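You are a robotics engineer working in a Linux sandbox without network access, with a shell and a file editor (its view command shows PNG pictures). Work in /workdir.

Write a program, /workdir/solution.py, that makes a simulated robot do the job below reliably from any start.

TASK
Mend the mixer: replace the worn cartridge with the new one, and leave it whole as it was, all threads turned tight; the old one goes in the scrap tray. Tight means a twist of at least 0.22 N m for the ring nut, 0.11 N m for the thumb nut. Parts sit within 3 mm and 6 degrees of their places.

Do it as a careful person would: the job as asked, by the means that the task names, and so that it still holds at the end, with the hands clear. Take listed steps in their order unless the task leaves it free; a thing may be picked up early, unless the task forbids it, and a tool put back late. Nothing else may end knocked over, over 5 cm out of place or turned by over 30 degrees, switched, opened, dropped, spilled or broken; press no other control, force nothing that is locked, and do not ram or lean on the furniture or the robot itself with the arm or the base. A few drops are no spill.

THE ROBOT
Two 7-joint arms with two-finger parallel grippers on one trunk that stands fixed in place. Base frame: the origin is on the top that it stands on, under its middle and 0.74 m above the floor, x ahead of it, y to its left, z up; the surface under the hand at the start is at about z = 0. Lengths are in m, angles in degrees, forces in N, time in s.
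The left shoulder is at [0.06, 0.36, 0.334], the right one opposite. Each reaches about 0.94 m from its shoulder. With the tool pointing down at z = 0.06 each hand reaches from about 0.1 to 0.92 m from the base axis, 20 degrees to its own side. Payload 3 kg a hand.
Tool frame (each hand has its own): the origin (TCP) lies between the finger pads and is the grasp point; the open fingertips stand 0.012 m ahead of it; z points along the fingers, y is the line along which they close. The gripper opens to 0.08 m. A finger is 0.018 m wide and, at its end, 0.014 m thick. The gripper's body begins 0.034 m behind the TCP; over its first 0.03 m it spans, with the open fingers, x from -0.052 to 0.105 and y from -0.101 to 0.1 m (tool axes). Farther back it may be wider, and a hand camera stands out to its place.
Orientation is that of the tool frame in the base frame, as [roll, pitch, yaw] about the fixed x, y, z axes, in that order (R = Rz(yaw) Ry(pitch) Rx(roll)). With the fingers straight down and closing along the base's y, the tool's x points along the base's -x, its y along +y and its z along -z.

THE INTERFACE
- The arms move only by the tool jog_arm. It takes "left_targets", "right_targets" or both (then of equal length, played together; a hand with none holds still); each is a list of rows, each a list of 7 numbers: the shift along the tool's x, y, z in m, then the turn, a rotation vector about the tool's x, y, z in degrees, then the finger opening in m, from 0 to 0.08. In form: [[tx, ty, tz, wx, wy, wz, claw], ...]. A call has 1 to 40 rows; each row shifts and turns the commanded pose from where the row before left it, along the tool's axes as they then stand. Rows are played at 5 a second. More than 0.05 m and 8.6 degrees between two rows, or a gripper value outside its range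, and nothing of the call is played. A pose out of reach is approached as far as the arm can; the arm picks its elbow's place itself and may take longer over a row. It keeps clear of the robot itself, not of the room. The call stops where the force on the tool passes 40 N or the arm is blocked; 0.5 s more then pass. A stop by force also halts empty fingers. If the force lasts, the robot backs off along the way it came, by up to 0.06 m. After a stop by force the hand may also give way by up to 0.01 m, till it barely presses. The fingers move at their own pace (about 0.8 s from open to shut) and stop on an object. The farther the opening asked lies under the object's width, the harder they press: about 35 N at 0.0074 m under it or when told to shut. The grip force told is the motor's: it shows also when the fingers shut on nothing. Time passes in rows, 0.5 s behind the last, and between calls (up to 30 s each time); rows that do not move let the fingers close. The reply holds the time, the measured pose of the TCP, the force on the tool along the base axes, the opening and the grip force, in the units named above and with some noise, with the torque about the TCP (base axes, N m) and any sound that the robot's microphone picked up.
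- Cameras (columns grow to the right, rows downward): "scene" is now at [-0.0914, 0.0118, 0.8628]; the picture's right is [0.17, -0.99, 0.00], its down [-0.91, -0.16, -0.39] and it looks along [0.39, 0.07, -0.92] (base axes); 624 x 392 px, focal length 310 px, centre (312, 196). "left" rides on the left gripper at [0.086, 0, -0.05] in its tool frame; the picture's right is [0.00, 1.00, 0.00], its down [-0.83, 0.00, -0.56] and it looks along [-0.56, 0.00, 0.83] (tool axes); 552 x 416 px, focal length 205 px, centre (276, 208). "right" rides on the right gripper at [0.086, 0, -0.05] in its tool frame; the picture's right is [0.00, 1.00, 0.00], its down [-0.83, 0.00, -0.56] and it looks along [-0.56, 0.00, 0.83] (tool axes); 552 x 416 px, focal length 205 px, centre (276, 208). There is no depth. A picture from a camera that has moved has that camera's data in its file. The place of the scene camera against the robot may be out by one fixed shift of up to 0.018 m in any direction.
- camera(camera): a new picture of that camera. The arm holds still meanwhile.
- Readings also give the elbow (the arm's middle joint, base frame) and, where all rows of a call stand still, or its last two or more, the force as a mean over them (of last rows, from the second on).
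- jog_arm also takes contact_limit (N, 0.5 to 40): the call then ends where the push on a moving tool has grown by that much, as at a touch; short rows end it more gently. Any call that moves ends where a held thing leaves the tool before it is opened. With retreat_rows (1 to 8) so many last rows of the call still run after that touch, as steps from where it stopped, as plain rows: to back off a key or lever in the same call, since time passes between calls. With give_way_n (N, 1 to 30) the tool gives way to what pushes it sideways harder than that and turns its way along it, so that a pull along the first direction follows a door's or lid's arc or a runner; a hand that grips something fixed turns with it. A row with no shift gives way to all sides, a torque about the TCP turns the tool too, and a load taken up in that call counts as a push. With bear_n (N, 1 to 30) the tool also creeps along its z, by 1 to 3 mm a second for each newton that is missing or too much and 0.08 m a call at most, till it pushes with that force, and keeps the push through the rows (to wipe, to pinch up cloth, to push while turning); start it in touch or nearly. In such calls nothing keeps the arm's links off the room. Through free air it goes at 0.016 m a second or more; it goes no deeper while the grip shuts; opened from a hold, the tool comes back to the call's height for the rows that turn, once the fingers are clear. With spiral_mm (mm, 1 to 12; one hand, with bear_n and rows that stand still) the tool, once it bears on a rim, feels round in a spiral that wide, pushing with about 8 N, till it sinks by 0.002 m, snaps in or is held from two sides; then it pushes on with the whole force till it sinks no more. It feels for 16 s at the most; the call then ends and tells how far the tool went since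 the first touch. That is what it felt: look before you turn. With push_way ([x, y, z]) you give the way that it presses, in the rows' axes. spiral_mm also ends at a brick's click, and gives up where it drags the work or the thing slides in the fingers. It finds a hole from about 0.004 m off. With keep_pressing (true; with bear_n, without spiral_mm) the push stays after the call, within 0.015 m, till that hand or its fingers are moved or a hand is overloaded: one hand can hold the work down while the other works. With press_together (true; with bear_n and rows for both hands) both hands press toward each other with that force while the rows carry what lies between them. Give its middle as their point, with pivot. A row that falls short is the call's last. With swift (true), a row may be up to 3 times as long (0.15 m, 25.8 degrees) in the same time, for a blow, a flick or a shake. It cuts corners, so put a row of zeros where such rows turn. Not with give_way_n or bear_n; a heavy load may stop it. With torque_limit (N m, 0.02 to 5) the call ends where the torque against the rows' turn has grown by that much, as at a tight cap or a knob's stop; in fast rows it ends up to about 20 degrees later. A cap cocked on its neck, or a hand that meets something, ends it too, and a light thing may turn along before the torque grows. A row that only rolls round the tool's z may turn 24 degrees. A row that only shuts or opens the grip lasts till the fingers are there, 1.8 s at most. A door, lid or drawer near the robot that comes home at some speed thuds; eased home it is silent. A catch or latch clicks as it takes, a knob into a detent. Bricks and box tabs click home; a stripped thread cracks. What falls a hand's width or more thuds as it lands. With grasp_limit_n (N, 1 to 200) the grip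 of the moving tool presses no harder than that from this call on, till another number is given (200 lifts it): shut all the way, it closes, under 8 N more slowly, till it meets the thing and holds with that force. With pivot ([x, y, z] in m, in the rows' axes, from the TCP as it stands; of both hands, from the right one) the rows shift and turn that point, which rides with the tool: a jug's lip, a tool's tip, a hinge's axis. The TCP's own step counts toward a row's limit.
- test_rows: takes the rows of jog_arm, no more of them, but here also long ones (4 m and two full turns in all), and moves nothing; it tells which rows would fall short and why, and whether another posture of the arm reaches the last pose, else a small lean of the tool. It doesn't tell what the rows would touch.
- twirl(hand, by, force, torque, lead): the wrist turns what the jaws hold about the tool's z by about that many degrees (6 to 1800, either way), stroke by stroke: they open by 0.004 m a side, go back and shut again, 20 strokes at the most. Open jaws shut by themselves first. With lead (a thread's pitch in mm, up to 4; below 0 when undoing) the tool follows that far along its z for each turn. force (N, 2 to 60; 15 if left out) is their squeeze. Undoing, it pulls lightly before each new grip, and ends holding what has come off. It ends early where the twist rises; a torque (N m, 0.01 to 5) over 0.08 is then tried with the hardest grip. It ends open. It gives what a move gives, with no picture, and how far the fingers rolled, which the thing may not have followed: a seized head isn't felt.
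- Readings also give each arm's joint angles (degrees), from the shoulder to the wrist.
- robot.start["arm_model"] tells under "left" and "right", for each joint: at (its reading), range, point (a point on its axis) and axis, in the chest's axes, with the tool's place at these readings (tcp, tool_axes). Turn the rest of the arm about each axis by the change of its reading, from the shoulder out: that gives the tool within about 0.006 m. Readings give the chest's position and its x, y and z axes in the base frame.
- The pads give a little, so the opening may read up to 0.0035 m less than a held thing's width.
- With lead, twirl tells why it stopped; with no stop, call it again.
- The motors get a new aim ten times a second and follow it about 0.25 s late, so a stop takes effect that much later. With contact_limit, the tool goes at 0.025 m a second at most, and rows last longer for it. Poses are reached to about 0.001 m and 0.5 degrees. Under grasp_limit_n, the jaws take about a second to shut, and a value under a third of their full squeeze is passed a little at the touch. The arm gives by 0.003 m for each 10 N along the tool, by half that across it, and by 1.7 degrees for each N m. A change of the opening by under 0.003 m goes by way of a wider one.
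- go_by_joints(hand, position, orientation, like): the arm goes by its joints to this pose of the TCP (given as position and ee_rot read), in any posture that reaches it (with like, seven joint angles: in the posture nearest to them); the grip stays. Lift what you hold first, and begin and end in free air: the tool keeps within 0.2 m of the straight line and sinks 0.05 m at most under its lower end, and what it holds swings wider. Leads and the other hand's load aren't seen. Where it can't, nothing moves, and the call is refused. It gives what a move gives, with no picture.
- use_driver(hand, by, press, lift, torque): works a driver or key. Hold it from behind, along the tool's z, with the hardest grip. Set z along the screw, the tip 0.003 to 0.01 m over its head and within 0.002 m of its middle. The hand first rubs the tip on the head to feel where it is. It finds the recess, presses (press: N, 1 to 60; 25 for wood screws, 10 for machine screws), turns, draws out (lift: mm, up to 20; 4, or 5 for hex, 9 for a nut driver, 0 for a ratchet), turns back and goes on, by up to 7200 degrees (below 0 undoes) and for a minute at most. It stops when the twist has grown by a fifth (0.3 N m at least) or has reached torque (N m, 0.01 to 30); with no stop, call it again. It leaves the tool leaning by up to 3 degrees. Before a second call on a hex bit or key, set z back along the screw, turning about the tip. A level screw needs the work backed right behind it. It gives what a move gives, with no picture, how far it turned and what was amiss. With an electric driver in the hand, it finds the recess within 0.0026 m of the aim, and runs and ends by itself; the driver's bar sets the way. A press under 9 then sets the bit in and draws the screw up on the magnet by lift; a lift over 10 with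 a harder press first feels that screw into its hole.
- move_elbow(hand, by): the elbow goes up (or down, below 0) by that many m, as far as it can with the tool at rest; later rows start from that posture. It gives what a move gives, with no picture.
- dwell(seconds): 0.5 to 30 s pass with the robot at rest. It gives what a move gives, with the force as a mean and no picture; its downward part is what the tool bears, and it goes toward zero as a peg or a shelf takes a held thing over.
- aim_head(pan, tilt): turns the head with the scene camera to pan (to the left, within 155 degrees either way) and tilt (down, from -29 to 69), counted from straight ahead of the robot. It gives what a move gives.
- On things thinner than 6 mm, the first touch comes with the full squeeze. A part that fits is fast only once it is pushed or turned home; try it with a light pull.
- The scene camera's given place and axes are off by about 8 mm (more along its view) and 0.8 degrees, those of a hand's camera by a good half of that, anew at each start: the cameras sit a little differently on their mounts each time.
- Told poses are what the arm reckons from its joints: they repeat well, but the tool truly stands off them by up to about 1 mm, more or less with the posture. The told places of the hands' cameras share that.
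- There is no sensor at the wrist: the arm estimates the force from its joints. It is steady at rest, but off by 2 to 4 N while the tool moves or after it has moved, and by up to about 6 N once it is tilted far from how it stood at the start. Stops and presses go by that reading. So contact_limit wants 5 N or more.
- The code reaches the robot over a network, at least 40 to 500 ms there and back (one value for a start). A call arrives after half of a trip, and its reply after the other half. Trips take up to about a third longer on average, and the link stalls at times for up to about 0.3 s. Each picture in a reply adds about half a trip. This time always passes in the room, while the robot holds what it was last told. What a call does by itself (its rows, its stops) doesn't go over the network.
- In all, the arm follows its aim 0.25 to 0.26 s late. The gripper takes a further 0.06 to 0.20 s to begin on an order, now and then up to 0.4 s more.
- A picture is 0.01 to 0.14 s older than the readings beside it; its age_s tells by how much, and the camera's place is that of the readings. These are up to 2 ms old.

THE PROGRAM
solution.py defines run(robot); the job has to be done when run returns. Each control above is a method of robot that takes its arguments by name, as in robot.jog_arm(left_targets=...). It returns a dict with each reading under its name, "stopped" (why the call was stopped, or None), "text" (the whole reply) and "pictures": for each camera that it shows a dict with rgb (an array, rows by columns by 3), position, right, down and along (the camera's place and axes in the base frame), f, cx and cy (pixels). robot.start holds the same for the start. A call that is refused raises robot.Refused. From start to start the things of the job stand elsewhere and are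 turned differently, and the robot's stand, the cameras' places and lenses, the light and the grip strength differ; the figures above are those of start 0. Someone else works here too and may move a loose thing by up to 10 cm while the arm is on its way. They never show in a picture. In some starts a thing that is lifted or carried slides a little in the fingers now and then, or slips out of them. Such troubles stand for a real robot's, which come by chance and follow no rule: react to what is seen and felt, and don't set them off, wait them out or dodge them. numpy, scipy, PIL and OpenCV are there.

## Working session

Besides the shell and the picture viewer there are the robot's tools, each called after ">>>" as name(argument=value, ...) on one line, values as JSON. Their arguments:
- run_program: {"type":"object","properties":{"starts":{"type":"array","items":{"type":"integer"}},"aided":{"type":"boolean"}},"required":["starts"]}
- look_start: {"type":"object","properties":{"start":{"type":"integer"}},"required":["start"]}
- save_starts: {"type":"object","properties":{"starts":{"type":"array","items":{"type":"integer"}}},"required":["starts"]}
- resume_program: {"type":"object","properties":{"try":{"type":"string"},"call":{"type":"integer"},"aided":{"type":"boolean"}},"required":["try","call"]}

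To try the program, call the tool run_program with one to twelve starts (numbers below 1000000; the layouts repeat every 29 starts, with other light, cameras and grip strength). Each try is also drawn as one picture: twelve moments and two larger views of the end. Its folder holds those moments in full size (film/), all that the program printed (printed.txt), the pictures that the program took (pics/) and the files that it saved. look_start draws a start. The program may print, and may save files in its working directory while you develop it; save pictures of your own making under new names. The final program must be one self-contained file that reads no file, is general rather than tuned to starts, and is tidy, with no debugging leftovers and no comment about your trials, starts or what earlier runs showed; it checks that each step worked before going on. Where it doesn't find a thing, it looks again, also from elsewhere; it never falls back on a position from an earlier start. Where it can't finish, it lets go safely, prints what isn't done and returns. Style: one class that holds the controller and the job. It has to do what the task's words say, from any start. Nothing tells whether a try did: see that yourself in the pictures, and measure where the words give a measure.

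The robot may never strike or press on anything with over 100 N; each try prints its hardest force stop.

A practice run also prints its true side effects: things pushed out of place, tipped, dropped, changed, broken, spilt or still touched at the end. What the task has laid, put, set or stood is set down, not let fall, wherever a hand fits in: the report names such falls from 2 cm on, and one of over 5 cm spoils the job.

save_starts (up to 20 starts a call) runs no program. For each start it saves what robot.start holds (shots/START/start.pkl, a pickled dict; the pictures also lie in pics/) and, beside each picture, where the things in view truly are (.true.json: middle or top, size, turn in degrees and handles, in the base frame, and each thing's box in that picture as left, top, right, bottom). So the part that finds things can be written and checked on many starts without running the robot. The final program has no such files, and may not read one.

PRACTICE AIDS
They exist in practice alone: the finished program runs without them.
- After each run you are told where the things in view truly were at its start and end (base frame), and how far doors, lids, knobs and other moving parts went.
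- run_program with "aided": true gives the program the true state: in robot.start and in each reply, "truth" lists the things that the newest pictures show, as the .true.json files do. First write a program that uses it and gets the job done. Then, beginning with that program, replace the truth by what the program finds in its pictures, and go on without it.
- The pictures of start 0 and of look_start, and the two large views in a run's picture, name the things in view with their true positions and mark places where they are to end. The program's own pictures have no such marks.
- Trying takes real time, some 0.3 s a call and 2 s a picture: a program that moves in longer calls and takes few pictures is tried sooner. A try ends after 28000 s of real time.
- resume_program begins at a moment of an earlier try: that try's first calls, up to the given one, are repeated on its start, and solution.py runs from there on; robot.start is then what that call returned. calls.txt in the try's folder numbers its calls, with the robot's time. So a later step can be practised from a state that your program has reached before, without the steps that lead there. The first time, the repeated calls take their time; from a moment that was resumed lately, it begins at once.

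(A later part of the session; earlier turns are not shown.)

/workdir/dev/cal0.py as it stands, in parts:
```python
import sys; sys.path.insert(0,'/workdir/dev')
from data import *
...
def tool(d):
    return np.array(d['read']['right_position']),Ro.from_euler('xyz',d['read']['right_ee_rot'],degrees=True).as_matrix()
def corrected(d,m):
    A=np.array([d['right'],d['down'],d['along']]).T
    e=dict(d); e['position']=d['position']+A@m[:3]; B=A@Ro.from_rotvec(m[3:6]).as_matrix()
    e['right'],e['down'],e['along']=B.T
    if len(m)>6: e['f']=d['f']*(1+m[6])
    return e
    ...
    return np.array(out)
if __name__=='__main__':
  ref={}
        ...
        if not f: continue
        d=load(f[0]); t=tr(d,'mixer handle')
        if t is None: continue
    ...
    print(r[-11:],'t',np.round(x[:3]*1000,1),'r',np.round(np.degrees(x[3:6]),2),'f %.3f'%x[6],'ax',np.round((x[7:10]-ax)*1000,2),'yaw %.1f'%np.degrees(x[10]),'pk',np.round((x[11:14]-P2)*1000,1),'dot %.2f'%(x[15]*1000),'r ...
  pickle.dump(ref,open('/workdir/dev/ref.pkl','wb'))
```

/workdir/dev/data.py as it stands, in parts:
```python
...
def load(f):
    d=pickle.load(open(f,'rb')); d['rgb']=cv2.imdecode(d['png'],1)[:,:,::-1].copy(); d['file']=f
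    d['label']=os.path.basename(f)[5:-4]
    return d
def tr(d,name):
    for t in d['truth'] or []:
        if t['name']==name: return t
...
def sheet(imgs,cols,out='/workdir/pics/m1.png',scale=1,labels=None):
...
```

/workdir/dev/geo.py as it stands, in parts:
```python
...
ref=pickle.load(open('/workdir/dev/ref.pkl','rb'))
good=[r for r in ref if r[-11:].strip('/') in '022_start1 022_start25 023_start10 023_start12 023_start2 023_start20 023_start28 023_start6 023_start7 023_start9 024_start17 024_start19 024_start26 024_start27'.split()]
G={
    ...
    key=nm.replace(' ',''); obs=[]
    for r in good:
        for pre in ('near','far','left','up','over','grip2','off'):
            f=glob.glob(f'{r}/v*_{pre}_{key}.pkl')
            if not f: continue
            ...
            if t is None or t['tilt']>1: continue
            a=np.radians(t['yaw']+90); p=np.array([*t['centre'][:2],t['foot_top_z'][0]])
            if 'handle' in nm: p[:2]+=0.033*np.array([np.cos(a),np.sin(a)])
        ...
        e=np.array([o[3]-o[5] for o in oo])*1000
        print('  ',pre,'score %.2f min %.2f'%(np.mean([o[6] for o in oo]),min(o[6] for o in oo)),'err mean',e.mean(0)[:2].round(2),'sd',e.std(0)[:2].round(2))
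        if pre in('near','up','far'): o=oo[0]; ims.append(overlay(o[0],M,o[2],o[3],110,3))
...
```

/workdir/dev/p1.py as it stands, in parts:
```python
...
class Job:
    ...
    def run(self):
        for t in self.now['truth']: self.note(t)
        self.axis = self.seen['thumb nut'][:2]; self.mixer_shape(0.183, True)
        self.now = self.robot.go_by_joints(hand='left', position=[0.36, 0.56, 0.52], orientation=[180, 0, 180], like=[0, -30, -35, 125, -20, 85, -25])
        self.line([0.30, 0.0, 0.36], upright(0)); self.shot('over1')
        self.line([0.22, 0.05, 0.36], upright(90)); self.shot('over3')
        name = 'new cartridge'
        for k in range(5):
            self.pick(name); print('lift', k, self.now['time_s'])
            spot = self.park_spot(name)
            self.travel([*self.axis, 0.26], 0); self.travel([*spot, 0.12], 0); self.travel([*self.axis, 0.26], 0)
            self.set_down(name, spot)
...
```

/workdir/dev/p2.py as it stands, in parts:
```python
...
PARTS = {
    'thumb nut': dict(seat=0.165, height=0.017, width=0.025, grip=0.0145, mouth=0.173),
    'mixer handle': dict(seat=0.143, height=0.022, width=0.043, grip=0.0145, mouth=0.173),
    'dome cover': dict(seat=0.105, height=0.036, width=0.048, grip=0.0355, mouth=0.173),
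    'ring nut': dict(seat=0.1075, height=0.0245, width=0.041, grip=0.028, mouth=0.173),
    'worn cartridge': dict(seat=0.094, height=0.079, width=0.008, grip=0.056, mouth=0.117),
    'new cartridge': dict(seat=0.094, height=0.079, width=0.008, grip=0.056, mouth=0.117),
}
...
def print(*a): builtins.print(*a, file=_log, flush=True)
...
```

View /workdir/pics/m1.png

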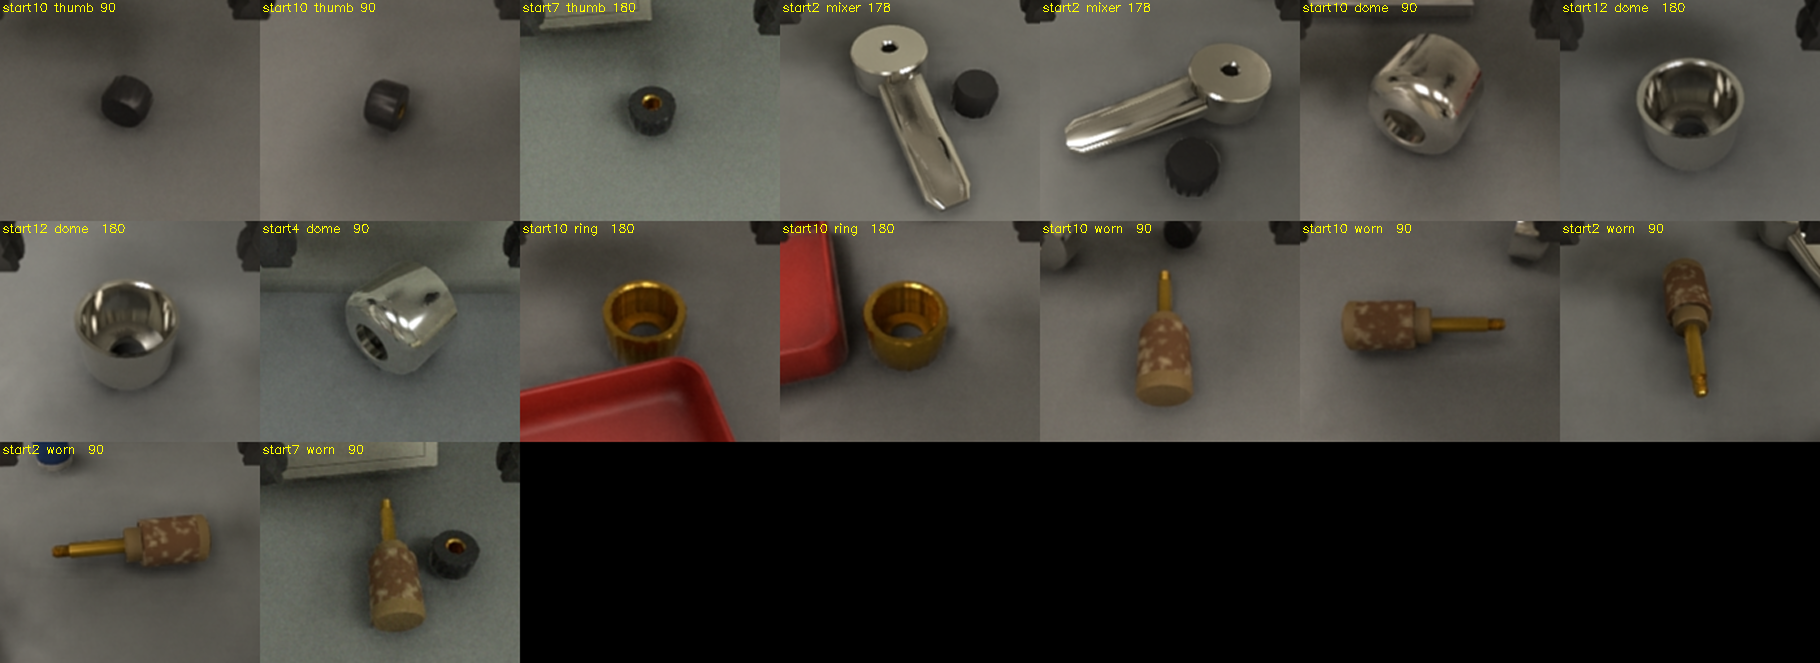

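```bash
cd /workdir; cat > dev/g1.py <<'E'
import numpy as np, cv2
from scipy.spatial.transform import Rotation

SMOOTH, SHARP, HIDDEN = 0, 1, -1
PLAIN, DARK, RED, BLUE, BRASS, RUST, WHITE, GREY = range(2, 10)

def spin(axis, degrees):
    return Rotation.from_euler(axis, degrees, degrees=True).as_matrix()

def solid(profile, aspect=1.0, power=2, n=32, pitch=4):
    """Rows (radius, height, edge, paint of the band that follows) in mm -> rows (point, tangent, two normals, kind)."""
    rows = [profile[0]]
    for a, b in zip(profile, profile[1:]):
        k = int(np.hypot(b[0] - a[0], b[1] - a[1]) / pitch) + 1
        rows += [(a[0] + (b[0] - a[0]) * i / k, a[1] + (b[1] - a[1]) * i / k, HIDDEN, a[3]) for i in range(1, k)] + [b]
    r, z, edge, paint = np.array(rows, float).T
    t = np.arange(n) * 2 * np.pi / n
    outline = np.c_[np.cos(t), np.sin(t)]
    outline *= [1, aspect] / np.linalg.norm(outline, power, axis=1)[:, None]
    v = np.dstack([r[:, None, None] * outline, np.tile(z[:, None], n)]) / 1000
    w = np.roll(v, -1, 1)
    normal = np.cross(w[1:] - v[:-1], v[1:] - w[:-1])
    def pieces(point, tangent, a, b, kind):
        return np.dstack([point, tangent, a, b, np.tile(kind[:, None], n)])[kind != HIDDEN].reshape(-1, 13)
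    return np.vstack([
        pieces((v + w)[1:-1] / 2, (w - v)[1:-1], normal[:-1], normal[1:], edge[1:-1]),
        pieces((v[1:] + v[:-1]) / 2, v[1:] - v[:-1], normal, np.roll(normal, 1, 1), np.where(np.diff(z) > 0, SMOOTH, HIDDEN)),
        pieces((v[1:] + v[:-1] + w[1:] + w[:-1]) / 4, 0 * normal, normal, normal, paint[:-1])])

def moved(model, R=np.eye(3), p=(0, 0, 0)):
    out = np.c_[(model[:, :12].reshape(-1, 3) @ R.T).reshape(-1, 12), model[:, 12]]
    out[:, :3] += p
    return out

def project(view, P):
    q = (P - view['position']) @ np.array([view['right'], view['down'], view['along']]).T
    return q[..., :2] / np.maximum(q[..., 2:], 0.005) * view['f'] + [view['cx'], view['cy']]

def sample(maps, uv):
    return cv2.remap(maps, uv.astype(np.float32), None, cv2.INTER_LINEAR)

def edge_maps(rgb, g0=0.02):
    im = cv2.GaussianBlur(2 * np.sqrt(rgb.astype(np.float32) / np.median(rgb) + 0.02), (0, 0), 0.8)
    gx, gy = (cv2.Sobel(im, -1, *d, scale=1 / 8) for d in ((1, 0), (0, 1)))
    xx, yy, xy = (gx * gx).mean(2), (gy * gy).mean(2), (gx * gy).mean(2)
    norm = cv2.dilate(xx + yy, np.ones((3, 3))) + g0 ** 2
    return np.dstack([(xx - yy) / norm, 2 * xy / norm])

def visible(model, eye):
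    ray = eye - model[:, :3]
    a, b = ((model[:, i:i + 3] * ray).sum(1) > 0 for i in (6, 9))
    kind = model[:, 12]
    return model[(a != b) | (a & (kind == SHARP))], model[a & (kind > PLAIN)]

def score(view, maps, model, R, places):
    places = np.atleast_2d(places); c = places.mean(0)
    E = moved(visible(model, R.T @ (view['position'] - c))[0], R)
    t = project(view, c + E[:, :3] + E[:, 3:6] / 2) - project(view, c + E[:, :3] - E[:, 3:6] / 2)
    w = np.linalg.norm(t, axis=1) + 1e-9
    m = sample(maps, project(view, places[:, None] + E[:, :3]))
    e = (m[..., 0] * (t[:, 1] ** 2 - t[:, 0] ** 2) - m[..., 1] * 2 * t[:, 0] * t[:, 1]) / w ** 2
    return np.maximum(e, -0.1) @ w / w.sum()

def overlay(d, model, R, p, w=130, k=4, centre=None, h=None):
    h = h or w
    P = moved(visible(model, R.T @ (d['position'] - p))[0], R, p)[:, :3]
    uv = project(d, P)
    c = ((uv.min(0) + uv.max(0)) / 2 if centre is None else project(d, centre)).round()
    im = cv2.resize(cv2.getRectSubPix(d['rgb'], (w + 1, h + 1), tuple(map(float, np.clip(c, 0, [551, 415])))), None, fx=k, fy=k, interpolation=cv2.INTER_CUBIC)
    c = np.clip(c, 0, [551, 415])
    im = np.clip(im * (110 / np.median(d['rgb'])), 0, 255).astype(np.uint8)
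    for u in (uv - c + [w / 2 + 0.5, h / 2 + 0.5]) * k - 0.5:
        if np.abs(u).max() < 5000: cv2.circle(im, tuple(int(round(x)) for x in u), 1, (0, 255, 0), -1)
    return im[::-1, ::-1].copy()
E
cat > dev/geo2.py <<'E'
import sys; sys.path.insert(0,'/workdir/dev')
from cal0 import *
from g1 import *
ref=pickle.load(open('/workdir/dev/ref.pkl','rb'))
good=[r for r in ref if r[-11:].strip('/') in '022_start1 022_start25 023_start10 023_start12 023_start2 023_start20 023_start28 023_start6 023_start7 023_start9 024_start17 024_start19 024_start26 024_start27'.split()]
S,K,H=SMOOTH,SHARP,HIDDEN
def dot(y,r,z,c): return moved(solid([(r+1,z,H,PLAIN),(r,z,K,c),(0,z,H,PLAIN)],n=12),p=(0,y/1000,0))
def lever(w0,w1,w2,l1,l2,z,slope,asp):
    m=solid([(w0*asp,19,H,PLAIN),(w1*asp,l1,S,PLAIN),(w2*asp,l2,S,PLAIN),(0,l2,H,PLAIN)],1/asp,3,n=24)
    return moved(m,spin('y',-90+slope),(0,0,z/1000))
G={
 'thumb nut':([12.2,12.2,15,11,17],lambda g:solid([(0,0,H,PLAIN),(3.5,0,K,DARK),(g[0],0,S,DARK),(g[1],g[2],S,DARK),(g[3],g[4],S,DARK),(0,g[4],H,PLAIN)])),
 'ring nut':([20.3,24.3,9.4,19.5,23],lambda g:solid([(0,0,H,PLAIN),(16.5,0,K,BRASS),(g[0],0,K,BRASS),(g[0],g[4],S,BRASS),(g[3],g[1],K,BRASS),(g[2],g[1],K,PLAIN),(0,g[1],H,PLAIN)])),
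 'dome cover':([23.7,27,21.7,32,14.6,35.5,10.5,35.5],lambda g:solid([(0,0,H,PLAIN),(21,0,K,GREY),(g[0],0,K,GREY),(g[0],g[1],S,GREY),(g[2],g[3],S,GREY),(g[4],g[5],S,GREY),(g[6],g[7],K,PLAIN),(0,g[7],H,PLAIN)])),
 'new cartridge':([12.3,3,31.4,9.3,40,3.8,78.5,3,72],lambda g:solid([(0,0,H,PLAIN),(g[0],0,K,PLAIN),(g[0],g[1],K,BLUE),(g[0],g[2],K,BLUE),(g[3],g[2],H,PLAIN),(g[3],g[4],K,PLAIN),(g[5],g[4],H,BRASS),(g[5],g[8],S,BRASS),(g[7],g[6],S,BRASS),(0,g[6],H,PLAIN)],n=24)),
 'mixer handle':([21,19.5,19.5,22,4.1,15.2,2.9,14,12,7,78,88,13,5,0.4],lambda g:np.vstack([solid([(0,0,H,PLAIN),(4.1,0,K,GREY),(g[0],0,K,GREY),(g[0],g[1],S,GREY),(g[2],g[3],S,GREY),(g[4],g[3],K,PLAIN),(0,g[3],H,PLAIN)]),dot(g[5],g[6],g[3],RED),dot(-g[5],g[6],g[3],BLUE),lever(*g[7:])])),
}
def refine(d,maps,M,R,p,dims=(0,1),span=0.003):
    for s in (span,span/3,span/9,span/27):
        g=np.stack(np.meshgrid(*[np.linspace(-s,s,7) if i in dims else [0] for i in range(3)]),-1).reshape(-1,3)+p
        sc=score(d,maps,M,R,g); p=g[sc.argmax()]
    return p,sc.max()
if __name__=='__main__':
  ims=[]
  for nm,(g0,mk) in G.items():
    if len(sys.argv)>1 and not any(a in nm for a in sys.argv[1:]): continue
    key=nm.replace(' ',''); obs=[]
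    for r in good[:10]:
        for pre in ('near','far','left','up','over','on')+(('calb90','calb180') if 'handle' in nm else ()):
            f=glob.glob(f'{r}/v*_{pre}_{key}.pkl' if 'cal' not in pre else f'{r}/v*_{pre}.pkl')
            if not f: continue
            d=corrected(load(f[0]),ref[r]); t=tr(d,nm)
            if t is None or t['tilt']>1: continue
            a=np.radians(t['yaw']+90); p=np.array([*t['centre'][:2],t['foot_top_z'][0]])
            if 'handle' in nm: p[:2]+=0.033*np.array([np.cos(a),np.sin(a)])
            obs.append([d,edge_maps(d['rgb']),spin('z',t['yaw']+90),p,pre,p.copy()])
    g=np.array(g0,float)
    for it in range(4):
        M=mk(g)
        for o in obs: o[3],s=refine(o[0],o[1],M,o[2],o[5],(0,1),0.0006 if it<2 else 0.001); o[6:]=[s]
        for i in range(len(g)):
            c=[]
            for dv in np.linspace(-1,1,9)*(0.05 if g0[i]<1 else 3 if (g0[i]>50 and it<2) else 1.6 if it<2 else 0.6):
                h=g.copy(); h[i]+=dv; M=mk(h)
                c.append((np.mean([score(o[0],o[1],M,o[2],o[3])[0] for o in obs]),h))
            g=max(c,key=lambda x:x[0])[1]
    print(nm,list(np.round(g,2)))
    M=mk(g)
    for o in obs: o[3],s=refine(o[0],o[1],M,o[2],o[5],(0,1),0.002); o[6:]=[s]
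    for pre in ('near','far','left','up','over','on','calb90'):
        oo=[o for o in obs if o[4]==pre]
        if not oo: continue
        e=np.array([o[3]-o[5] for o in oo])*1000
        print('  ',pre,'score %.2f min %.2f'%(np.mean([o[6] for o in oo]),min(o[6] for o in oo)),'err mean',e.mean(0)[:2].round(2),'sd',e.std(0)[:2].round(2))
        if pre in('near','up','far','calb90'): o=oo[0]; ims.append(overlay(o[0],M,o[2],o[3],*((170,2) if 'handle' in nm else (84,4))))
  sheet(ims,6,scale=0.9)
E
time python3 dev/geo2.py
```

```text
thumb nut [np.float64(12.2), np.float64(11.8), np.float64(13.7), np.float64(10.1), np.float64(16.2)]
   near score 0.73 min 0.62 err mean [ 0.02 -0.6 ] sd [0.87 0.52]
   far score 0.82 min 0.78 err mean [-0.06 -0.42] sd [0.99 0.64]
   left score 0.74 min 0.62 err mean [ 0.16 -0.48] sd [0.75 0.62]
   up score 0.53 min 0.39 err mean [-0.32 -0.62] sd [1.02 0.7 ]
   over score 0.48 min 0.41 err mean [ 0.02 -0.55] sd [1.16 0.45]
   on score 0.60 min 0.50 err mean [ 0.06 -0.31] sd [0.96 0.52]
ring nut [np.float64(20.3), np.float64(24.3), np.float64(9.55), np.float64(19.9), np.float64(23.8)]
   near score 0.66 min 0.58 err mean [-0.51  0.01] sd [0.81 0.43]
   far score 0.73 min 0.68 err mean [-0.51 -0.17] sd [1.2  0.43]
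   left score 0.68 min 0.61 err mean [-0.37 -0.1 ] sd [0.82 0.42]
   up score 0.59 min 0.53 err mean [-0.67 -0.34] sd [0.58 0.55]
   over score 0.57 min 0.46 err mean [-0.31 -0.44] sd [0.85 0.3 ]
   on score 0.54 min 0.50 err mean [-0.18 -0.31] sd [0.79 0.45]
dome cover [np.float64(23.7), np.float64(26.2), np.float64(21.7), np.float64(32.0), np.float64(14.2), np.float64(35.5), np.float64(10.5), np.float64(35.65)]
   near score 0.55 min 0.49 err mean [-1.17 -0.38] sd [0.52 0.61]
   far score 0.50 min 0.43 err mean [-1.12 -0.4 ] sd [0.54 0.86]
   left score 0.54 min 0.50 err mean [-1.09 -0.17] sd [0.6  0.59]
   up score 0.41 min 0.31 err mean [-1.27 -0.56] sd [0.8  0.47]
   over score 0.40 min 0.33 err mean [-1.28 -0.52] sd [1.02 0.57]
   on score 0.35 min 0.33 err mean [0.09 0.05] sd [1.03 0.49]
new cartridge [np.float64(12.3), np.float64(4.9), np.float64(31.7), np.float64(9.3), np.float64(40.25), np.float64(3.65), np.float64(78.5), np.float64(2.75), np.float64(68.25)]
   near score 0.53 min 0.47 err mean [-0.02 -0.4 ] sd [0.81 0.51]
   far score 0.49 min 0.46 err mean [-0.2  -0.43] sd [1.   0.61]
   up score 0.50 min 0.43 err mean [ 0.05 -0.29] sd [0.64 0.5 ]
   over score 0.52 min 0.50 err mean [ 0.29 -0.23] sd [0.85 0.43]
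mixer handle [np.float64(21.0), np.float64(17.1), np.float64(19.5), np.float64(22.0), np.float64(4.25), np.float64(15.2), np.float64(2.9), np.float64(12.45), np.float64(11.7), np.float64(7.0), np.float64(78.6), np.float64(88.0), np.float64(13.45), np.float64(5.0), np.float64(0.49)]
   near score 0.51 min 0.44 err mean [-0.18 -0.23] sd [0.94 0.48]
   far score 0.52 min 0.46 err mean [-0.45 -0.14] sd [0.72 0.5 ]
   left score 0.52 min 0.47 err mean [ 0.   -0.16] sd [0.69 0.46]
   up score 0.40 min 0.30 err mean [-0.15 -0.36] sd [0.97 0.23]
   over score 0.38 min 0.33 err mean [ 0.23 -0.23] sd [1.23 0.32]
   on score 0.42 min 0.38 err mean [-0.46 -0.05] sd [0.82 0.55]
   calb90 score 0.39 min 0.34 err mean [-0.02  0.08] sd [0.84 0.44]
real	0m27.811s
user	0m27.481s
sys	0m0.338s
```

View /workdir/pics/m1.png

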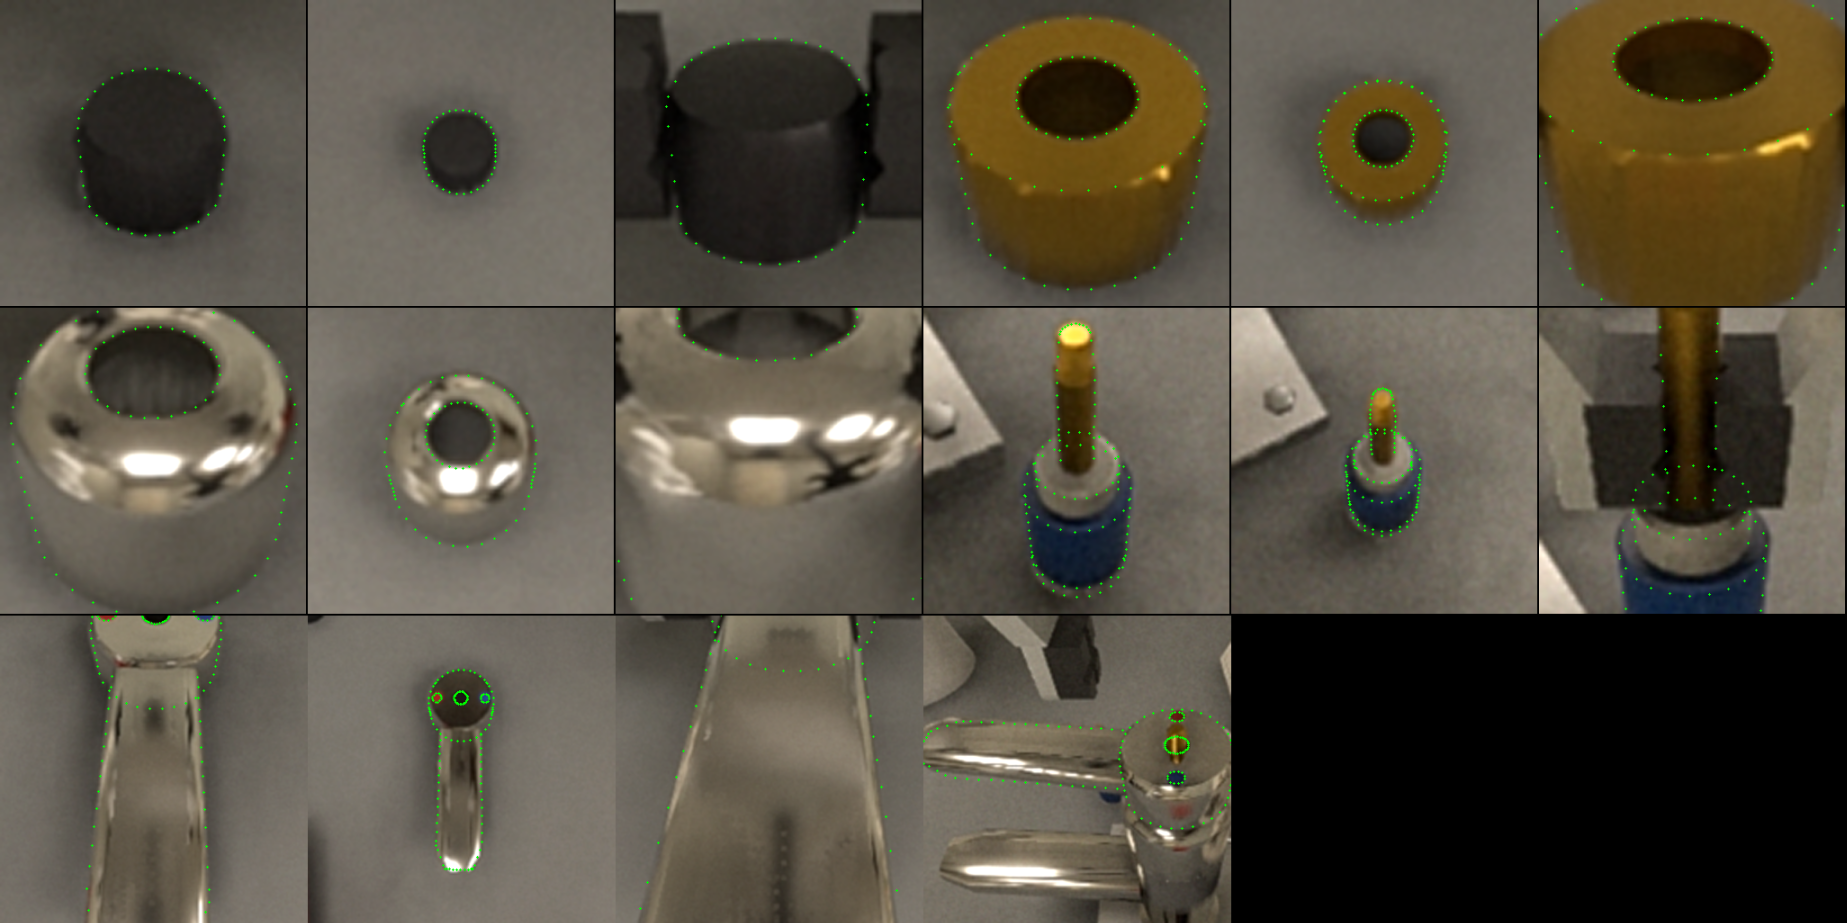

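```bash
cd /workdir; cat > /tmp/a.py <<'E'
import sys; sys.path.insert(0,'/workdir/dev')
from geo2 import *
g,mk=G['dome cover']; M=mk([23.7,26.2,21.7,32,14.2,35.5,10.5,35.65])
hole=solid([(12,35.65,H,PLAIN),(10.5,35.65,K,PLAIN),(0,35.65,H,PLAIN)])
ims=[]
for r in good[:8]:
    row=[]
    for pre in ('on','grip','off','down','left','far','near','grip2','up','over','in','done'):
        d=corrected(load(glob.glob(f'{r}/v*_{pre}_domecover.pkl')[0]),ref[r]); t=tr(d,'dome cover')
        p=np.array([*t['centre'][:2],t['foot_top_z'][0]]); m=edge_maps(d['rgb'])
        q,s=refine(d,m,hole,np.eye(3),p,(0,1),0.002)
        row.append('%s %.1f/%.1f'%(pre,(q-p)[0]*1000,(p-tool(d)[0])[0]*1000))
        if r==good[0]: ims.append(overlay(d,M,np.eye(3),q,130,2))
    print(r[-8:],' '.join(row))
sheet(ims,6)
E
python3 /tmp/a.py
```

```text
Traceback (most recent call last):
  File "/tmp/a.py", line 9, in <module>
    d=corrected(load(glob.glob(f'{r}/v*_{pre}_domecover.pkl')[0]),ref[r]); t=tr(d,'dome cover')
                     ~~~~~~~~~~~~~~~~~~~~~~~~~~~~~~~~~~~~~~~~^^^
IndexError: list index out of range
```

View /workdir/pics/m1.png

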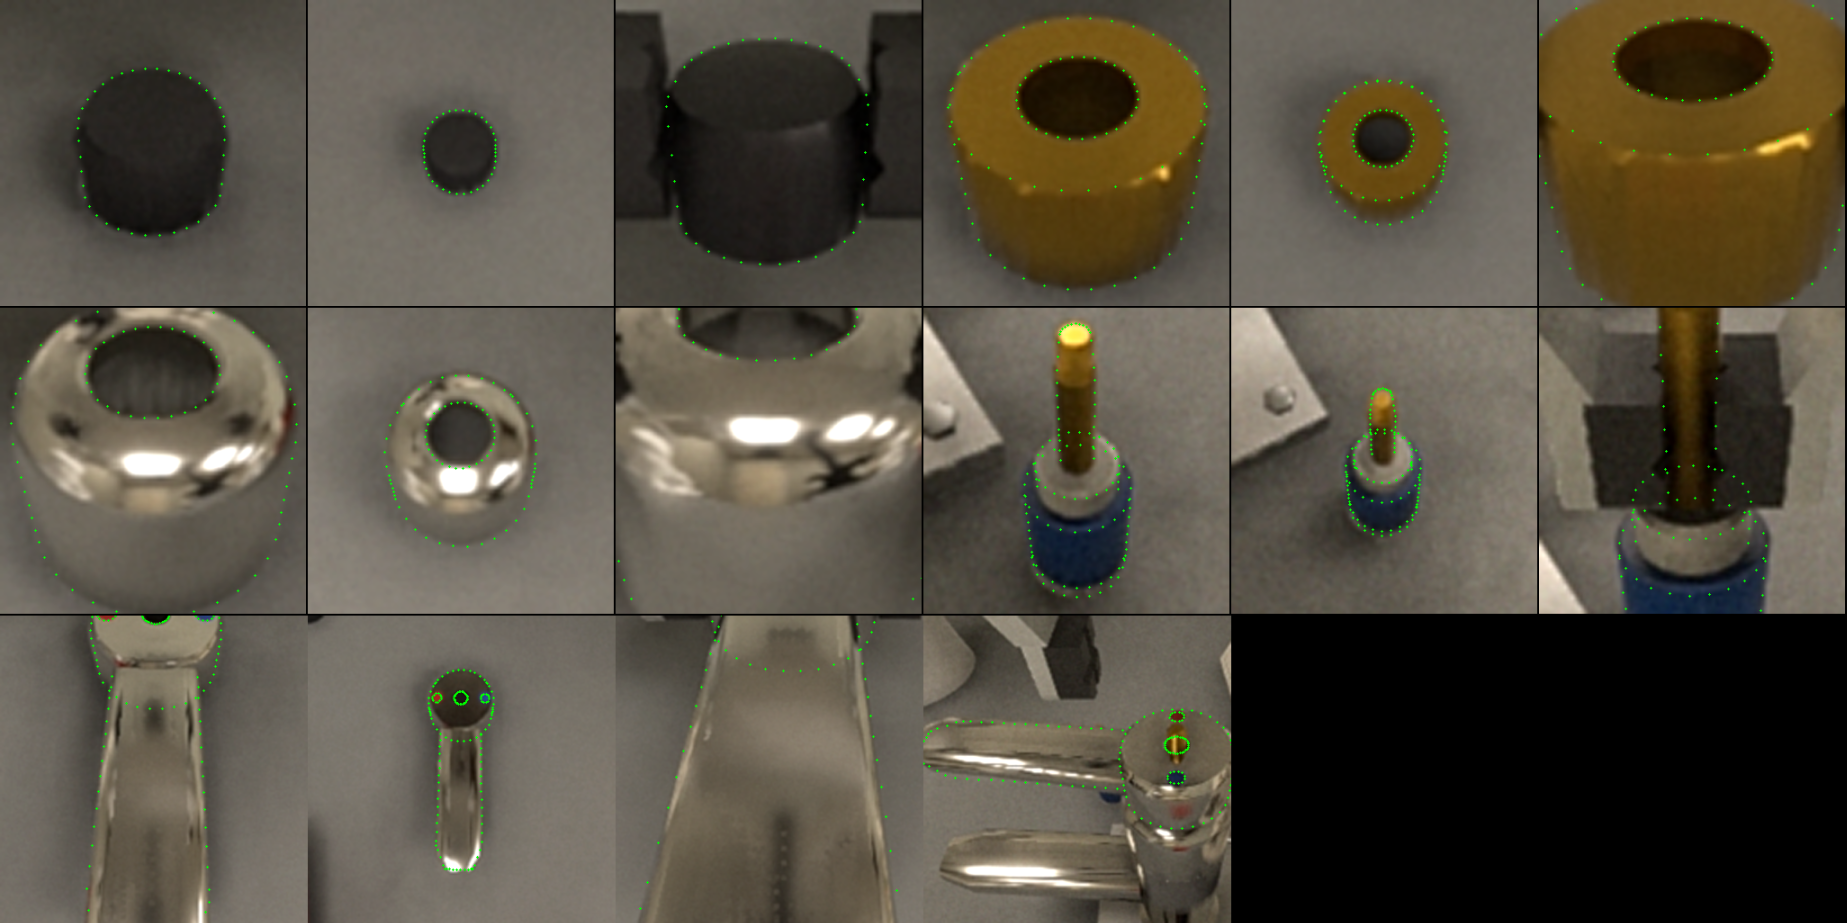

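```bash
cd /workdir; sed -i 's/for r in good\[:8\]:/for r in good[2:11]:/; s/if r==good\[0\]/if r==good[2]/' /tmp/a.py; python3 /tmp/a.py
```

```text
_start10 on 0.5/-0.6 grip 0.5/-0.1 off -0.2/-0.2 down 1.4/0.0 left 0.1/0.6 far 0.8/-0.4 near 0.0/0.3 grip2 0.4/0.1 up 0.4/0.3 over 1.1/-0.9 in 0.7/-0.4 done 2.9/0.6
_start12 on -1.2/-0.2 grip -1.4/0.4 off -1.9/0.4 down -0.5/-0.1 left -1.2/0.0 far -0.6/-0.5 near -1.5/0.0 grip2 -1.5/-0.2 up -1.1/-0.4 over -2.0/0.0 in -1.4/-0.1 done -0.3/0.4
3_start2 on -1.3/0.1 grip -1.6/0.1 off -1.8/-0.1 down -1.3/0.2 left -1.5/0.3 far -0.6/-0.4 near -1.0/0.3 grip2 -0.8/-0.4 up -0.1/-0.3 over -1.5/0.5 in -1.4/-0.2 done 1.5/-0.3
_start20 on -0.5/-0.7 grip -0.3/0.3 off -0.6/0.1 down -0.9/0.2 left -1.0/2.0 far -0.3/0.4 near -0.9/-0.2 grip2 -0.9/-0.2 up -0.9/-0.9 over -0.7/-1.0 in -0.6/-1.0 done 0.9/-0.9
_start28 on -1.7/0.2 grip -2.0/-0.1 off -2.0/0.0 down -2.1/-0.1 left -2.0/0.0 far -1.0/0.2 near -1.7/-0.2 grip2 -1.8/0.0 up -2.5/0.2 over -2.0/-0.1 in -2.0/0.3 done -0.1/0.6
3_start6 on -1.5/0.0 grip -1.6/0.4 off -1.2/0.0 down -2.1/0.1 left -1.4/0.7 far -1.1/-0.5 near -1.4/-0.4 grip2 -1.5/-0.6 up -1.8/-0.1 over -2.7/0.4 in -2.0/-0.3 done -2.1/-0.2
3_start7 on -0.7/-0.2 grip -1.2/0.4 off -2.2/0.6 down -0.3/-0.2 left -0.5/0.6 far -0.6/0.5 near -1.0/0.2 grip2 -1.3/0.2 up -2.1/0.2 over -0.2/0.2 in -1.0/0.5 done 1.5/0.5
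3_start9 on -1.4/-0.4 grip -1.3/-0.1 off -1.8/0.0 down -1.4/0.1 left -1.4/1.2 far -0.4/1.2 near -1.6/0.6 grip2 -1.5/0.4 up -2.0/0.6 over -1.0/0.1 in -1.3/-0.1 done -2.0/0.3
_start17 on -1.4/0.1 grip -0.8/0.0 off -1.7/0.0 down -1.7/0.6 left -1.2/0.6 far -0.8/-0.2 near -0.2/0.5 grip2 -0.6/0.3 up -1.5/0.7 over 0.4/0.0 in -0.9/0.3 done -2.1/0.5
```

```bash
cd /workdir; python3 - <<'E'
s=open('dev/geo2.py').read()
s=s.replace("for o in obs: o[3],s=refine(o[0],o[1],M,o[2],o[5],(0,1),0.0006 if it<2 else 0.001); o[6:]=[s]",
"""for o in obs: o[3],s=refine(o[0],o[1],M,o[2],o[5],(0,1),0.0015); o[6:]=[s]
        for pre in set(o[4] for o in obs):
            oo=[o for o in obs if o[4]==pre and abs(o[0]['down'][0])>0.7]
            if oo:
                e=np.mean([o[3][0]-o[5][0] for o in oo])+0.0001
                for o in oo: o[3][0]-=e""")
s=s.replace("for r in good[:10]:","for r in good:").replace("range(4):\n        M","range(5):\n        M").replace("list(np.round(g,2))","np.round(g,2).tolist()")
s=s.replace("[12.2,12.2,15,11,17]","[12.2,11.8,13.7,10.1,16.2]").replace("[20.3,24.3,9.4,19.5,23]","[20.3,24,9.5,19.9,23.3]")
s=s.replace("([23.7,27,21.7,32,14.6,35.5,10.5,35.5],lambda g:solid([(0,0,H,PLAIN),(21,0,K,GREY),(g[0],0,K,GREY),","([23.7,25.5,21.7,31,14.6,34.7,10.5,34.8,23],lambda g:solid([(0,0,H,PLAIN),(21,0,K,GREY),(g[8],0,K,GREY),")
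s=s.replace("[21,19.5,19.5,22,4.1,15.2,2.9,14,12,7,78,88,13,5,0.4]","[21,18,19.5,22,4.25,15.2,2.9,12.45,11.7,7,78.6,88,13.45,5,0.49]")
s=s.replace("[12.3,3,31.4,9.3,40,3.8,78.5,3,72]","[12.3,4.9,31.7,9.3,40.2,3.7,78.5,2.8,70]")
open('dev/geo2.py','w').write(s)
E
time python3 dev/geo2.py
```

```text
thumb nut [11.95, 12.35, 12.05, 10.35, 16.2]
   near score 0.74 min 0.65 err mean [-0.08 -0.36] sd [0.76 0.5 ]
   far score 0.84 min 0.81 err mean [-0.03 -0.2 ] sd [0.91 0.6 ]
   left score 0.77 min 0.64 err mean [-0.01 -0.34] sd [0.65 0.59]
   up score 0.53 min 0.37 err mean [-0.21 -0.3 ] sd [1.04 0.69]
   over score 0.48 min 0.41 err mean [-0.21 -0.42] sd [1.19 0.62]
   on score 0.65 min 0.54 err mean [-0.07 -0.19] sd [0.89 0.6 ]
ring nut [20.3, 24.25, 9.5, 19.9, 23.7]
   near score 0.63 min 0.24 err mean [-0.11  0.02] sd [0.84 0.54]
   far score 0.72 min 0.68 err mean [-0.14 -0.02] sd [1.15 0.63]
   left score 0.69 min 0.60 err mean [-0.09 -0.04] sd [0.83 0.6 ]
   up score 0.59 min 0.45 err mean [-0.32 -0.2 ] sd [0.71 0.72]
   over score 0.56 min 0.38 err mean [-0.02 -0.2 ] sd [0.8  0.63]
   on score 0.53 min 0.49 err mean [-0.12 -0.19] sd [0.72 0.53]
dome cover [23.7, 27.35, 22.1, 31.0, 14.75, 34.7, 10.65, 35.2, 24.5]
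   near score 0.54 min 0.46 err mean [-0.25 -0.16] sd [0.58 0.74]
   far score 0.45 min 0.39 err mean [-0.29 -0.43] sd [0.69 0.89]
   left score 0.52 min 0.46 err mean [-0.23 -0.03] sd [0.57 0.66]
   up score 0.42 min 0.32 err mean [-0.18 -0.2 ] sd [0.83 0.67]
   over score 0.39 min 0.29 err mean [ 0.03 -0.24] sd [1.06 0.64]
   on score 0.37 min 0.33 err mean [0.4 0.1] sd [0.91 0.55]
new cartridge [12.3, 5.55, 32.25, 9.3, 40.9, 3.7, 78.65, 2.8, 68.65]
   near score 0.55 min 0.47 err mean [-0.06 -0.22] sd [0.87 0.62]
   far score 0.49 min 0.45 err mean [-0.29 -0.37] sd [0.98 0.68]
   up score 0.51 min 0.44 err mean [-0.04 -0.11] sd [0.72 0.66]
   over score 0.53 min 0.47 err mean [-0.11 -0.17] sd [0.81 0.4 ]
mixer handle [19.25, 17.45, 19.5, 22.15, 4.25, 15.2, 2.9, 12.45, 11.55, 7.0, 78.9, 88.15, 13.6, 5.0, 0.49]
   near score 0.55 min 0.49 err mean [-0.13 -0.13] sd [0.8  0.49]
   far score 0.53 min 0.44 err mean [-0.15 -0.09] sd [0.72 0.52]
   left score 0.55 min 0.47 err mean [-0.01 -0.11] sd [0.76 0.44]
   up score 0.41 min 0.30 err mean [-0.26 -0.15] sd [1.43 0.42]
   over score 0.40 min 0.32 err mean [-0.25 -0.2 ] sd [0.99 0.44]
   on score 0.42 min 0.38 err mean [-0.32 -0.04] sd [0.84 0.61]
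   calb90 score 0.40 min 0.35 err mean [0.07 0.14] sd [0.8  0.52]
real	0m48.573s
user	0m48.115s
sys	0m0.438s
```

```bash
cd /workdir; cat > dev/geo3.py <<'E'
import sys; sys.path.insert(0,'/workdir/dev')
from geo2 import *
def panel(w,top,foot,z0):
    h=np.hypot(top-z0,foot)/2
    m=solid([(0,0,H,PLAIN),(w,0,S,PLAIN),(w,1,K,WHITE),(0,1,H,PLAIN)],h/w,60,n=128,pitch=20)
    return moved(m,spin('x',np.degrees(np.arctan2(top-z0,foot))),(0,-foot/2000,(top+z0)/2000))
G={
 'plate':([50,62,10,0],lambda g:moved(solid([(0,0,H,PLAIN),(g[0],0,S,PLAIN),(g[0],g[2],K,PLAIN),(0,g[2],H,PLAIN)],g[1]/g[0],60,n=96),p=(g[3]/1000,0,0))),
 'spout':([13,12,7,108,120,72,8,0.7],lambda g:lever(*g)),
 'tray':([65,75,28,62,10,60],lambda g:solid([(0,0,H,PLAIN),(g[5],0,S,RED),(g[0],g[2],S,RED),(g[3],g[2],K,RED),(g[3]-4,4,H,RED),(0,4,H,PLAIN)],g[1]/g[0],g[4],n=64,pitch=12)),
 'leaflet':([210,265,96,3],lambda g:panel(*g)),
}
ims=[]
for nm,(g0,mk) in G.items():
    obs=[]
    for r in good[2:]:
        for pre in {'plate':('over1','over2','over3','cal0','cal90','on_ringnut'),'spout':('over1','over3','cal180','cal90','calb90','on_ringnut'),'tray':('over1','over2','over3','left_worncartridge'),'leaflet':('over1','over2','cal0')}[nm]:
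            d=corrected(load(glob.glob(f'{r}/v*_{pre}.pkl')[-1]),ref[r])
            d0=pickle.load(open('/workdir/shots/%s/start.pkl'%r.split('start')[-1],'rb'))
            if nm in('plate','spout'):
                t=tr(load(glob.glob(f'{r}/v*_on_thumbnut.pkl')[0]),'thumb nut'); p=np.array([*t['centre'][:2],0]); R=np.eye(3)
            elif nm=='tray':
                t=tr(d,'scrap')
                if not t: continue
                p=np.array([*t['top'][:2],0]); R=spin('z',t['yaw'])
            else:
                t=tr(d,'leaflet')
                if not t: continue
                p=np.array([*t['centre'][:2],0]); R=spin('z',t['yaw'])
            obs.append([d,cv2.GaussianBlur(edge_maps(d['rgb']),(0,0),0.7),R,p,pre,p.copy()])
    g=np.array(g0,float)
    for it in range(4):
        for i in range(len(g)):
            c=[]
            for dv in np.linspace(-1,1,13)*(0.03 if 0<g0[i]<1 else 1)*[9,5,2,1][it]:
                h=g.copy(); h[i]+=dv; M=mk(h)
                c.append((np.mean([score(o[0],o[1],M,o[2],o[3])[0] for o in obs]),h))
            s,g=max(c,key=lambda x:x[0])
    print(nm,np.round(g,2).tolist(),s)
    M=mk(g)
    for o in obs[:3]: ims.append(overlay(o[0],M,o[2],o[3],*((220,2,None,160) if nm!='leaflet' else (440,1,None,320))))
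sheet(ims,4)
E
time python3 dev/geo3.py
```

```text
plate [54.5, 69.83, 12.5, 0.0] 0.3164312092968559
spout [13.0, 11.67, 5.83, 110.33, 121.5, 72.0, 7.83, 0.74] 0.2888738351005964
tray [63.33, 73.5, 29.17, 63.67, 15.83, 55.17] 0.4777258616548729
leaflet [198.17, 260.0, 91.83, 3.67] 0.1965090120464117
real	0m22.804s
user	0m22.226s
sys	0m0.724s
```

View /workdir/pics/m1.png

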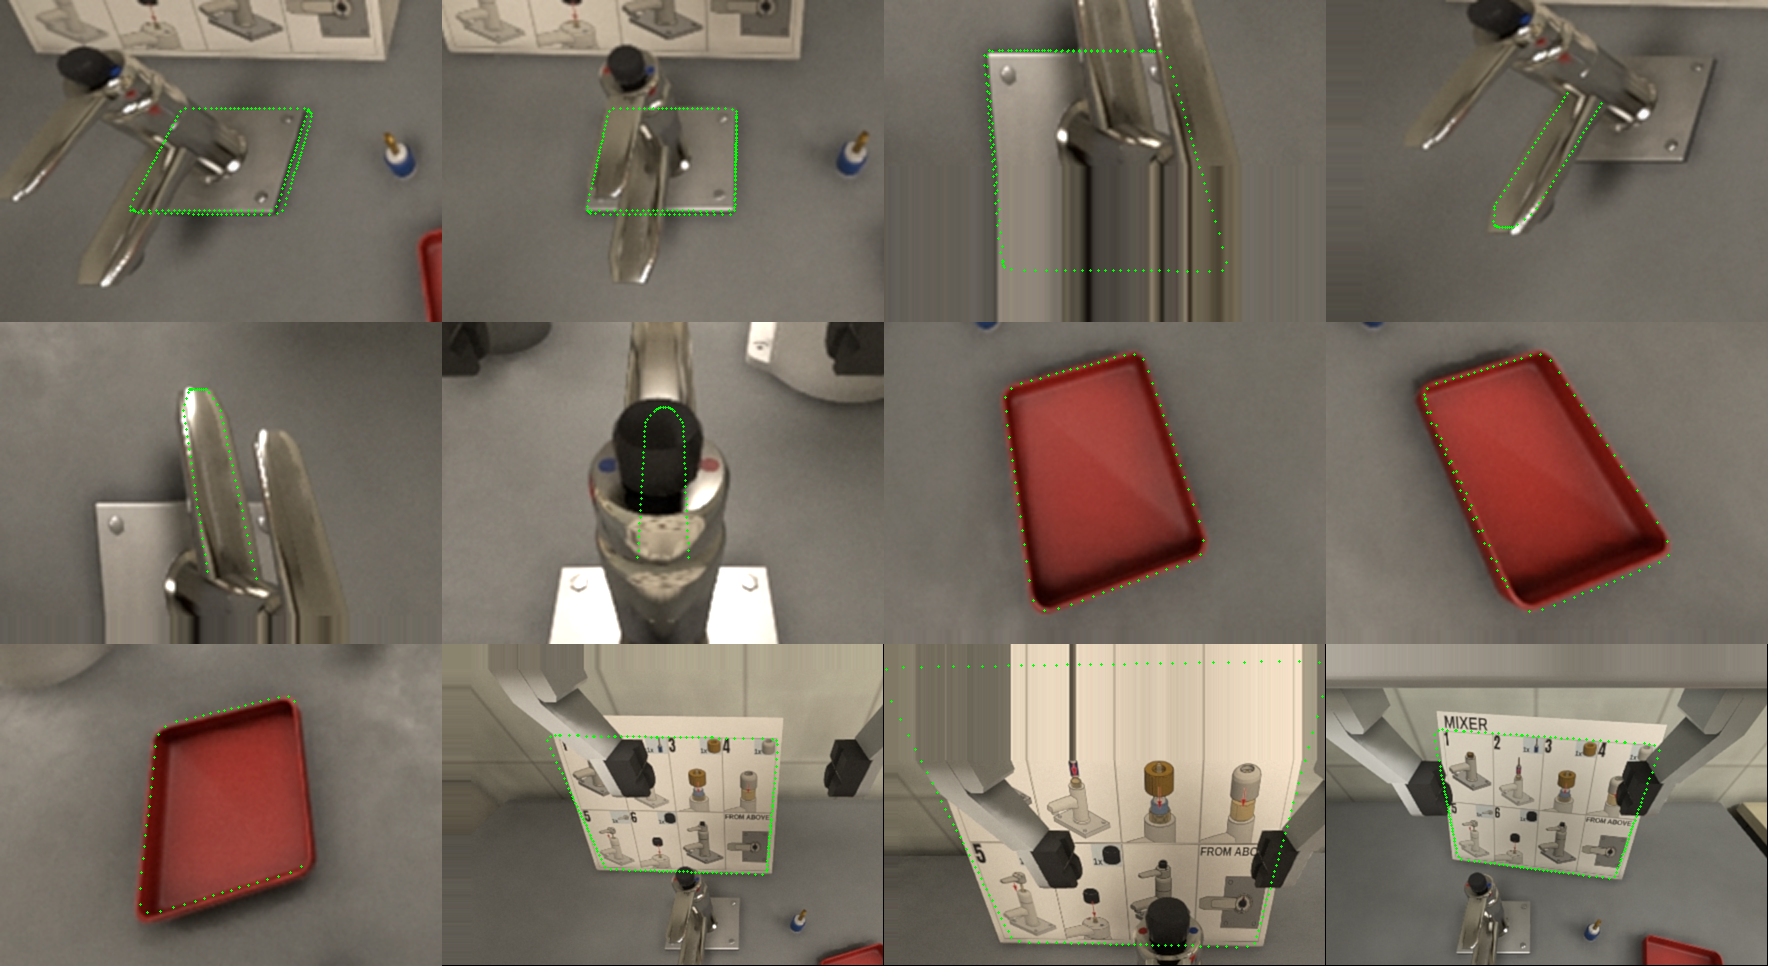

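```bash
cd /workdir; python3 - <<'E'
s=open('dev/geo3.py').read()
s=s.replace('''def panel(w,top,foot,z0):
    h=np.hypot(top-z0,foot)/2''','''def panel(w,top,foot,back):
    z0=2; h=np.hypot(top-z0,foot+back)/2''').replace("np.arctan2(top-z0,foot))),(0,-foot/2000,","np.arctan2(top-z0,foot+back))),(0,(back-foot)/2000,")
s=s.replace("([210,265,96,3]","([210,265,96,44]").replace("([13,12,7,108,120,72,8,0.7]","([17,16,9,112,125,70,8,0.55]")
s=s.replace("([65,75,28,62,10,60],lambda g:solid([(0,0,H,PLAIN),(g[5],0,S,RED),(g[0],g[2],S,RED),(g[3],g[2],K,RED),(g[3]-4,4,H,RED),(0,4,H,PLAIN)]","([65,75,28,62,14,63],lambda g:solid([(0,0,H,PLAIN),(g[5],0,S,RED),(g[0],g[2],S,RED),(0,g[2],H,PLAIN)]")
s=s.replace("[9,5,2,1]","[4,3,2,1]").replace("    obs=[]\n","    obs=[]\n    if nm=='plate': continue\n")
open('dev/geo3.py','w').write(s)
E
time python3 dev/geo3.py
```

```text
spout [16.0, 14.83, 8.5, 107.33, 122.83, 70.33, 7.83, 0.37] 0.29790816154146277
tray [63.83, 73.67, 28.83, 52.0, 16.83, 60.33] 0.4773592508779891
leaflet [212.33, 273.83, 91.33, 50.67] 0.2442439401864255
real	0m16.662s
user	0m16.151s
sys	0m0.626s
```

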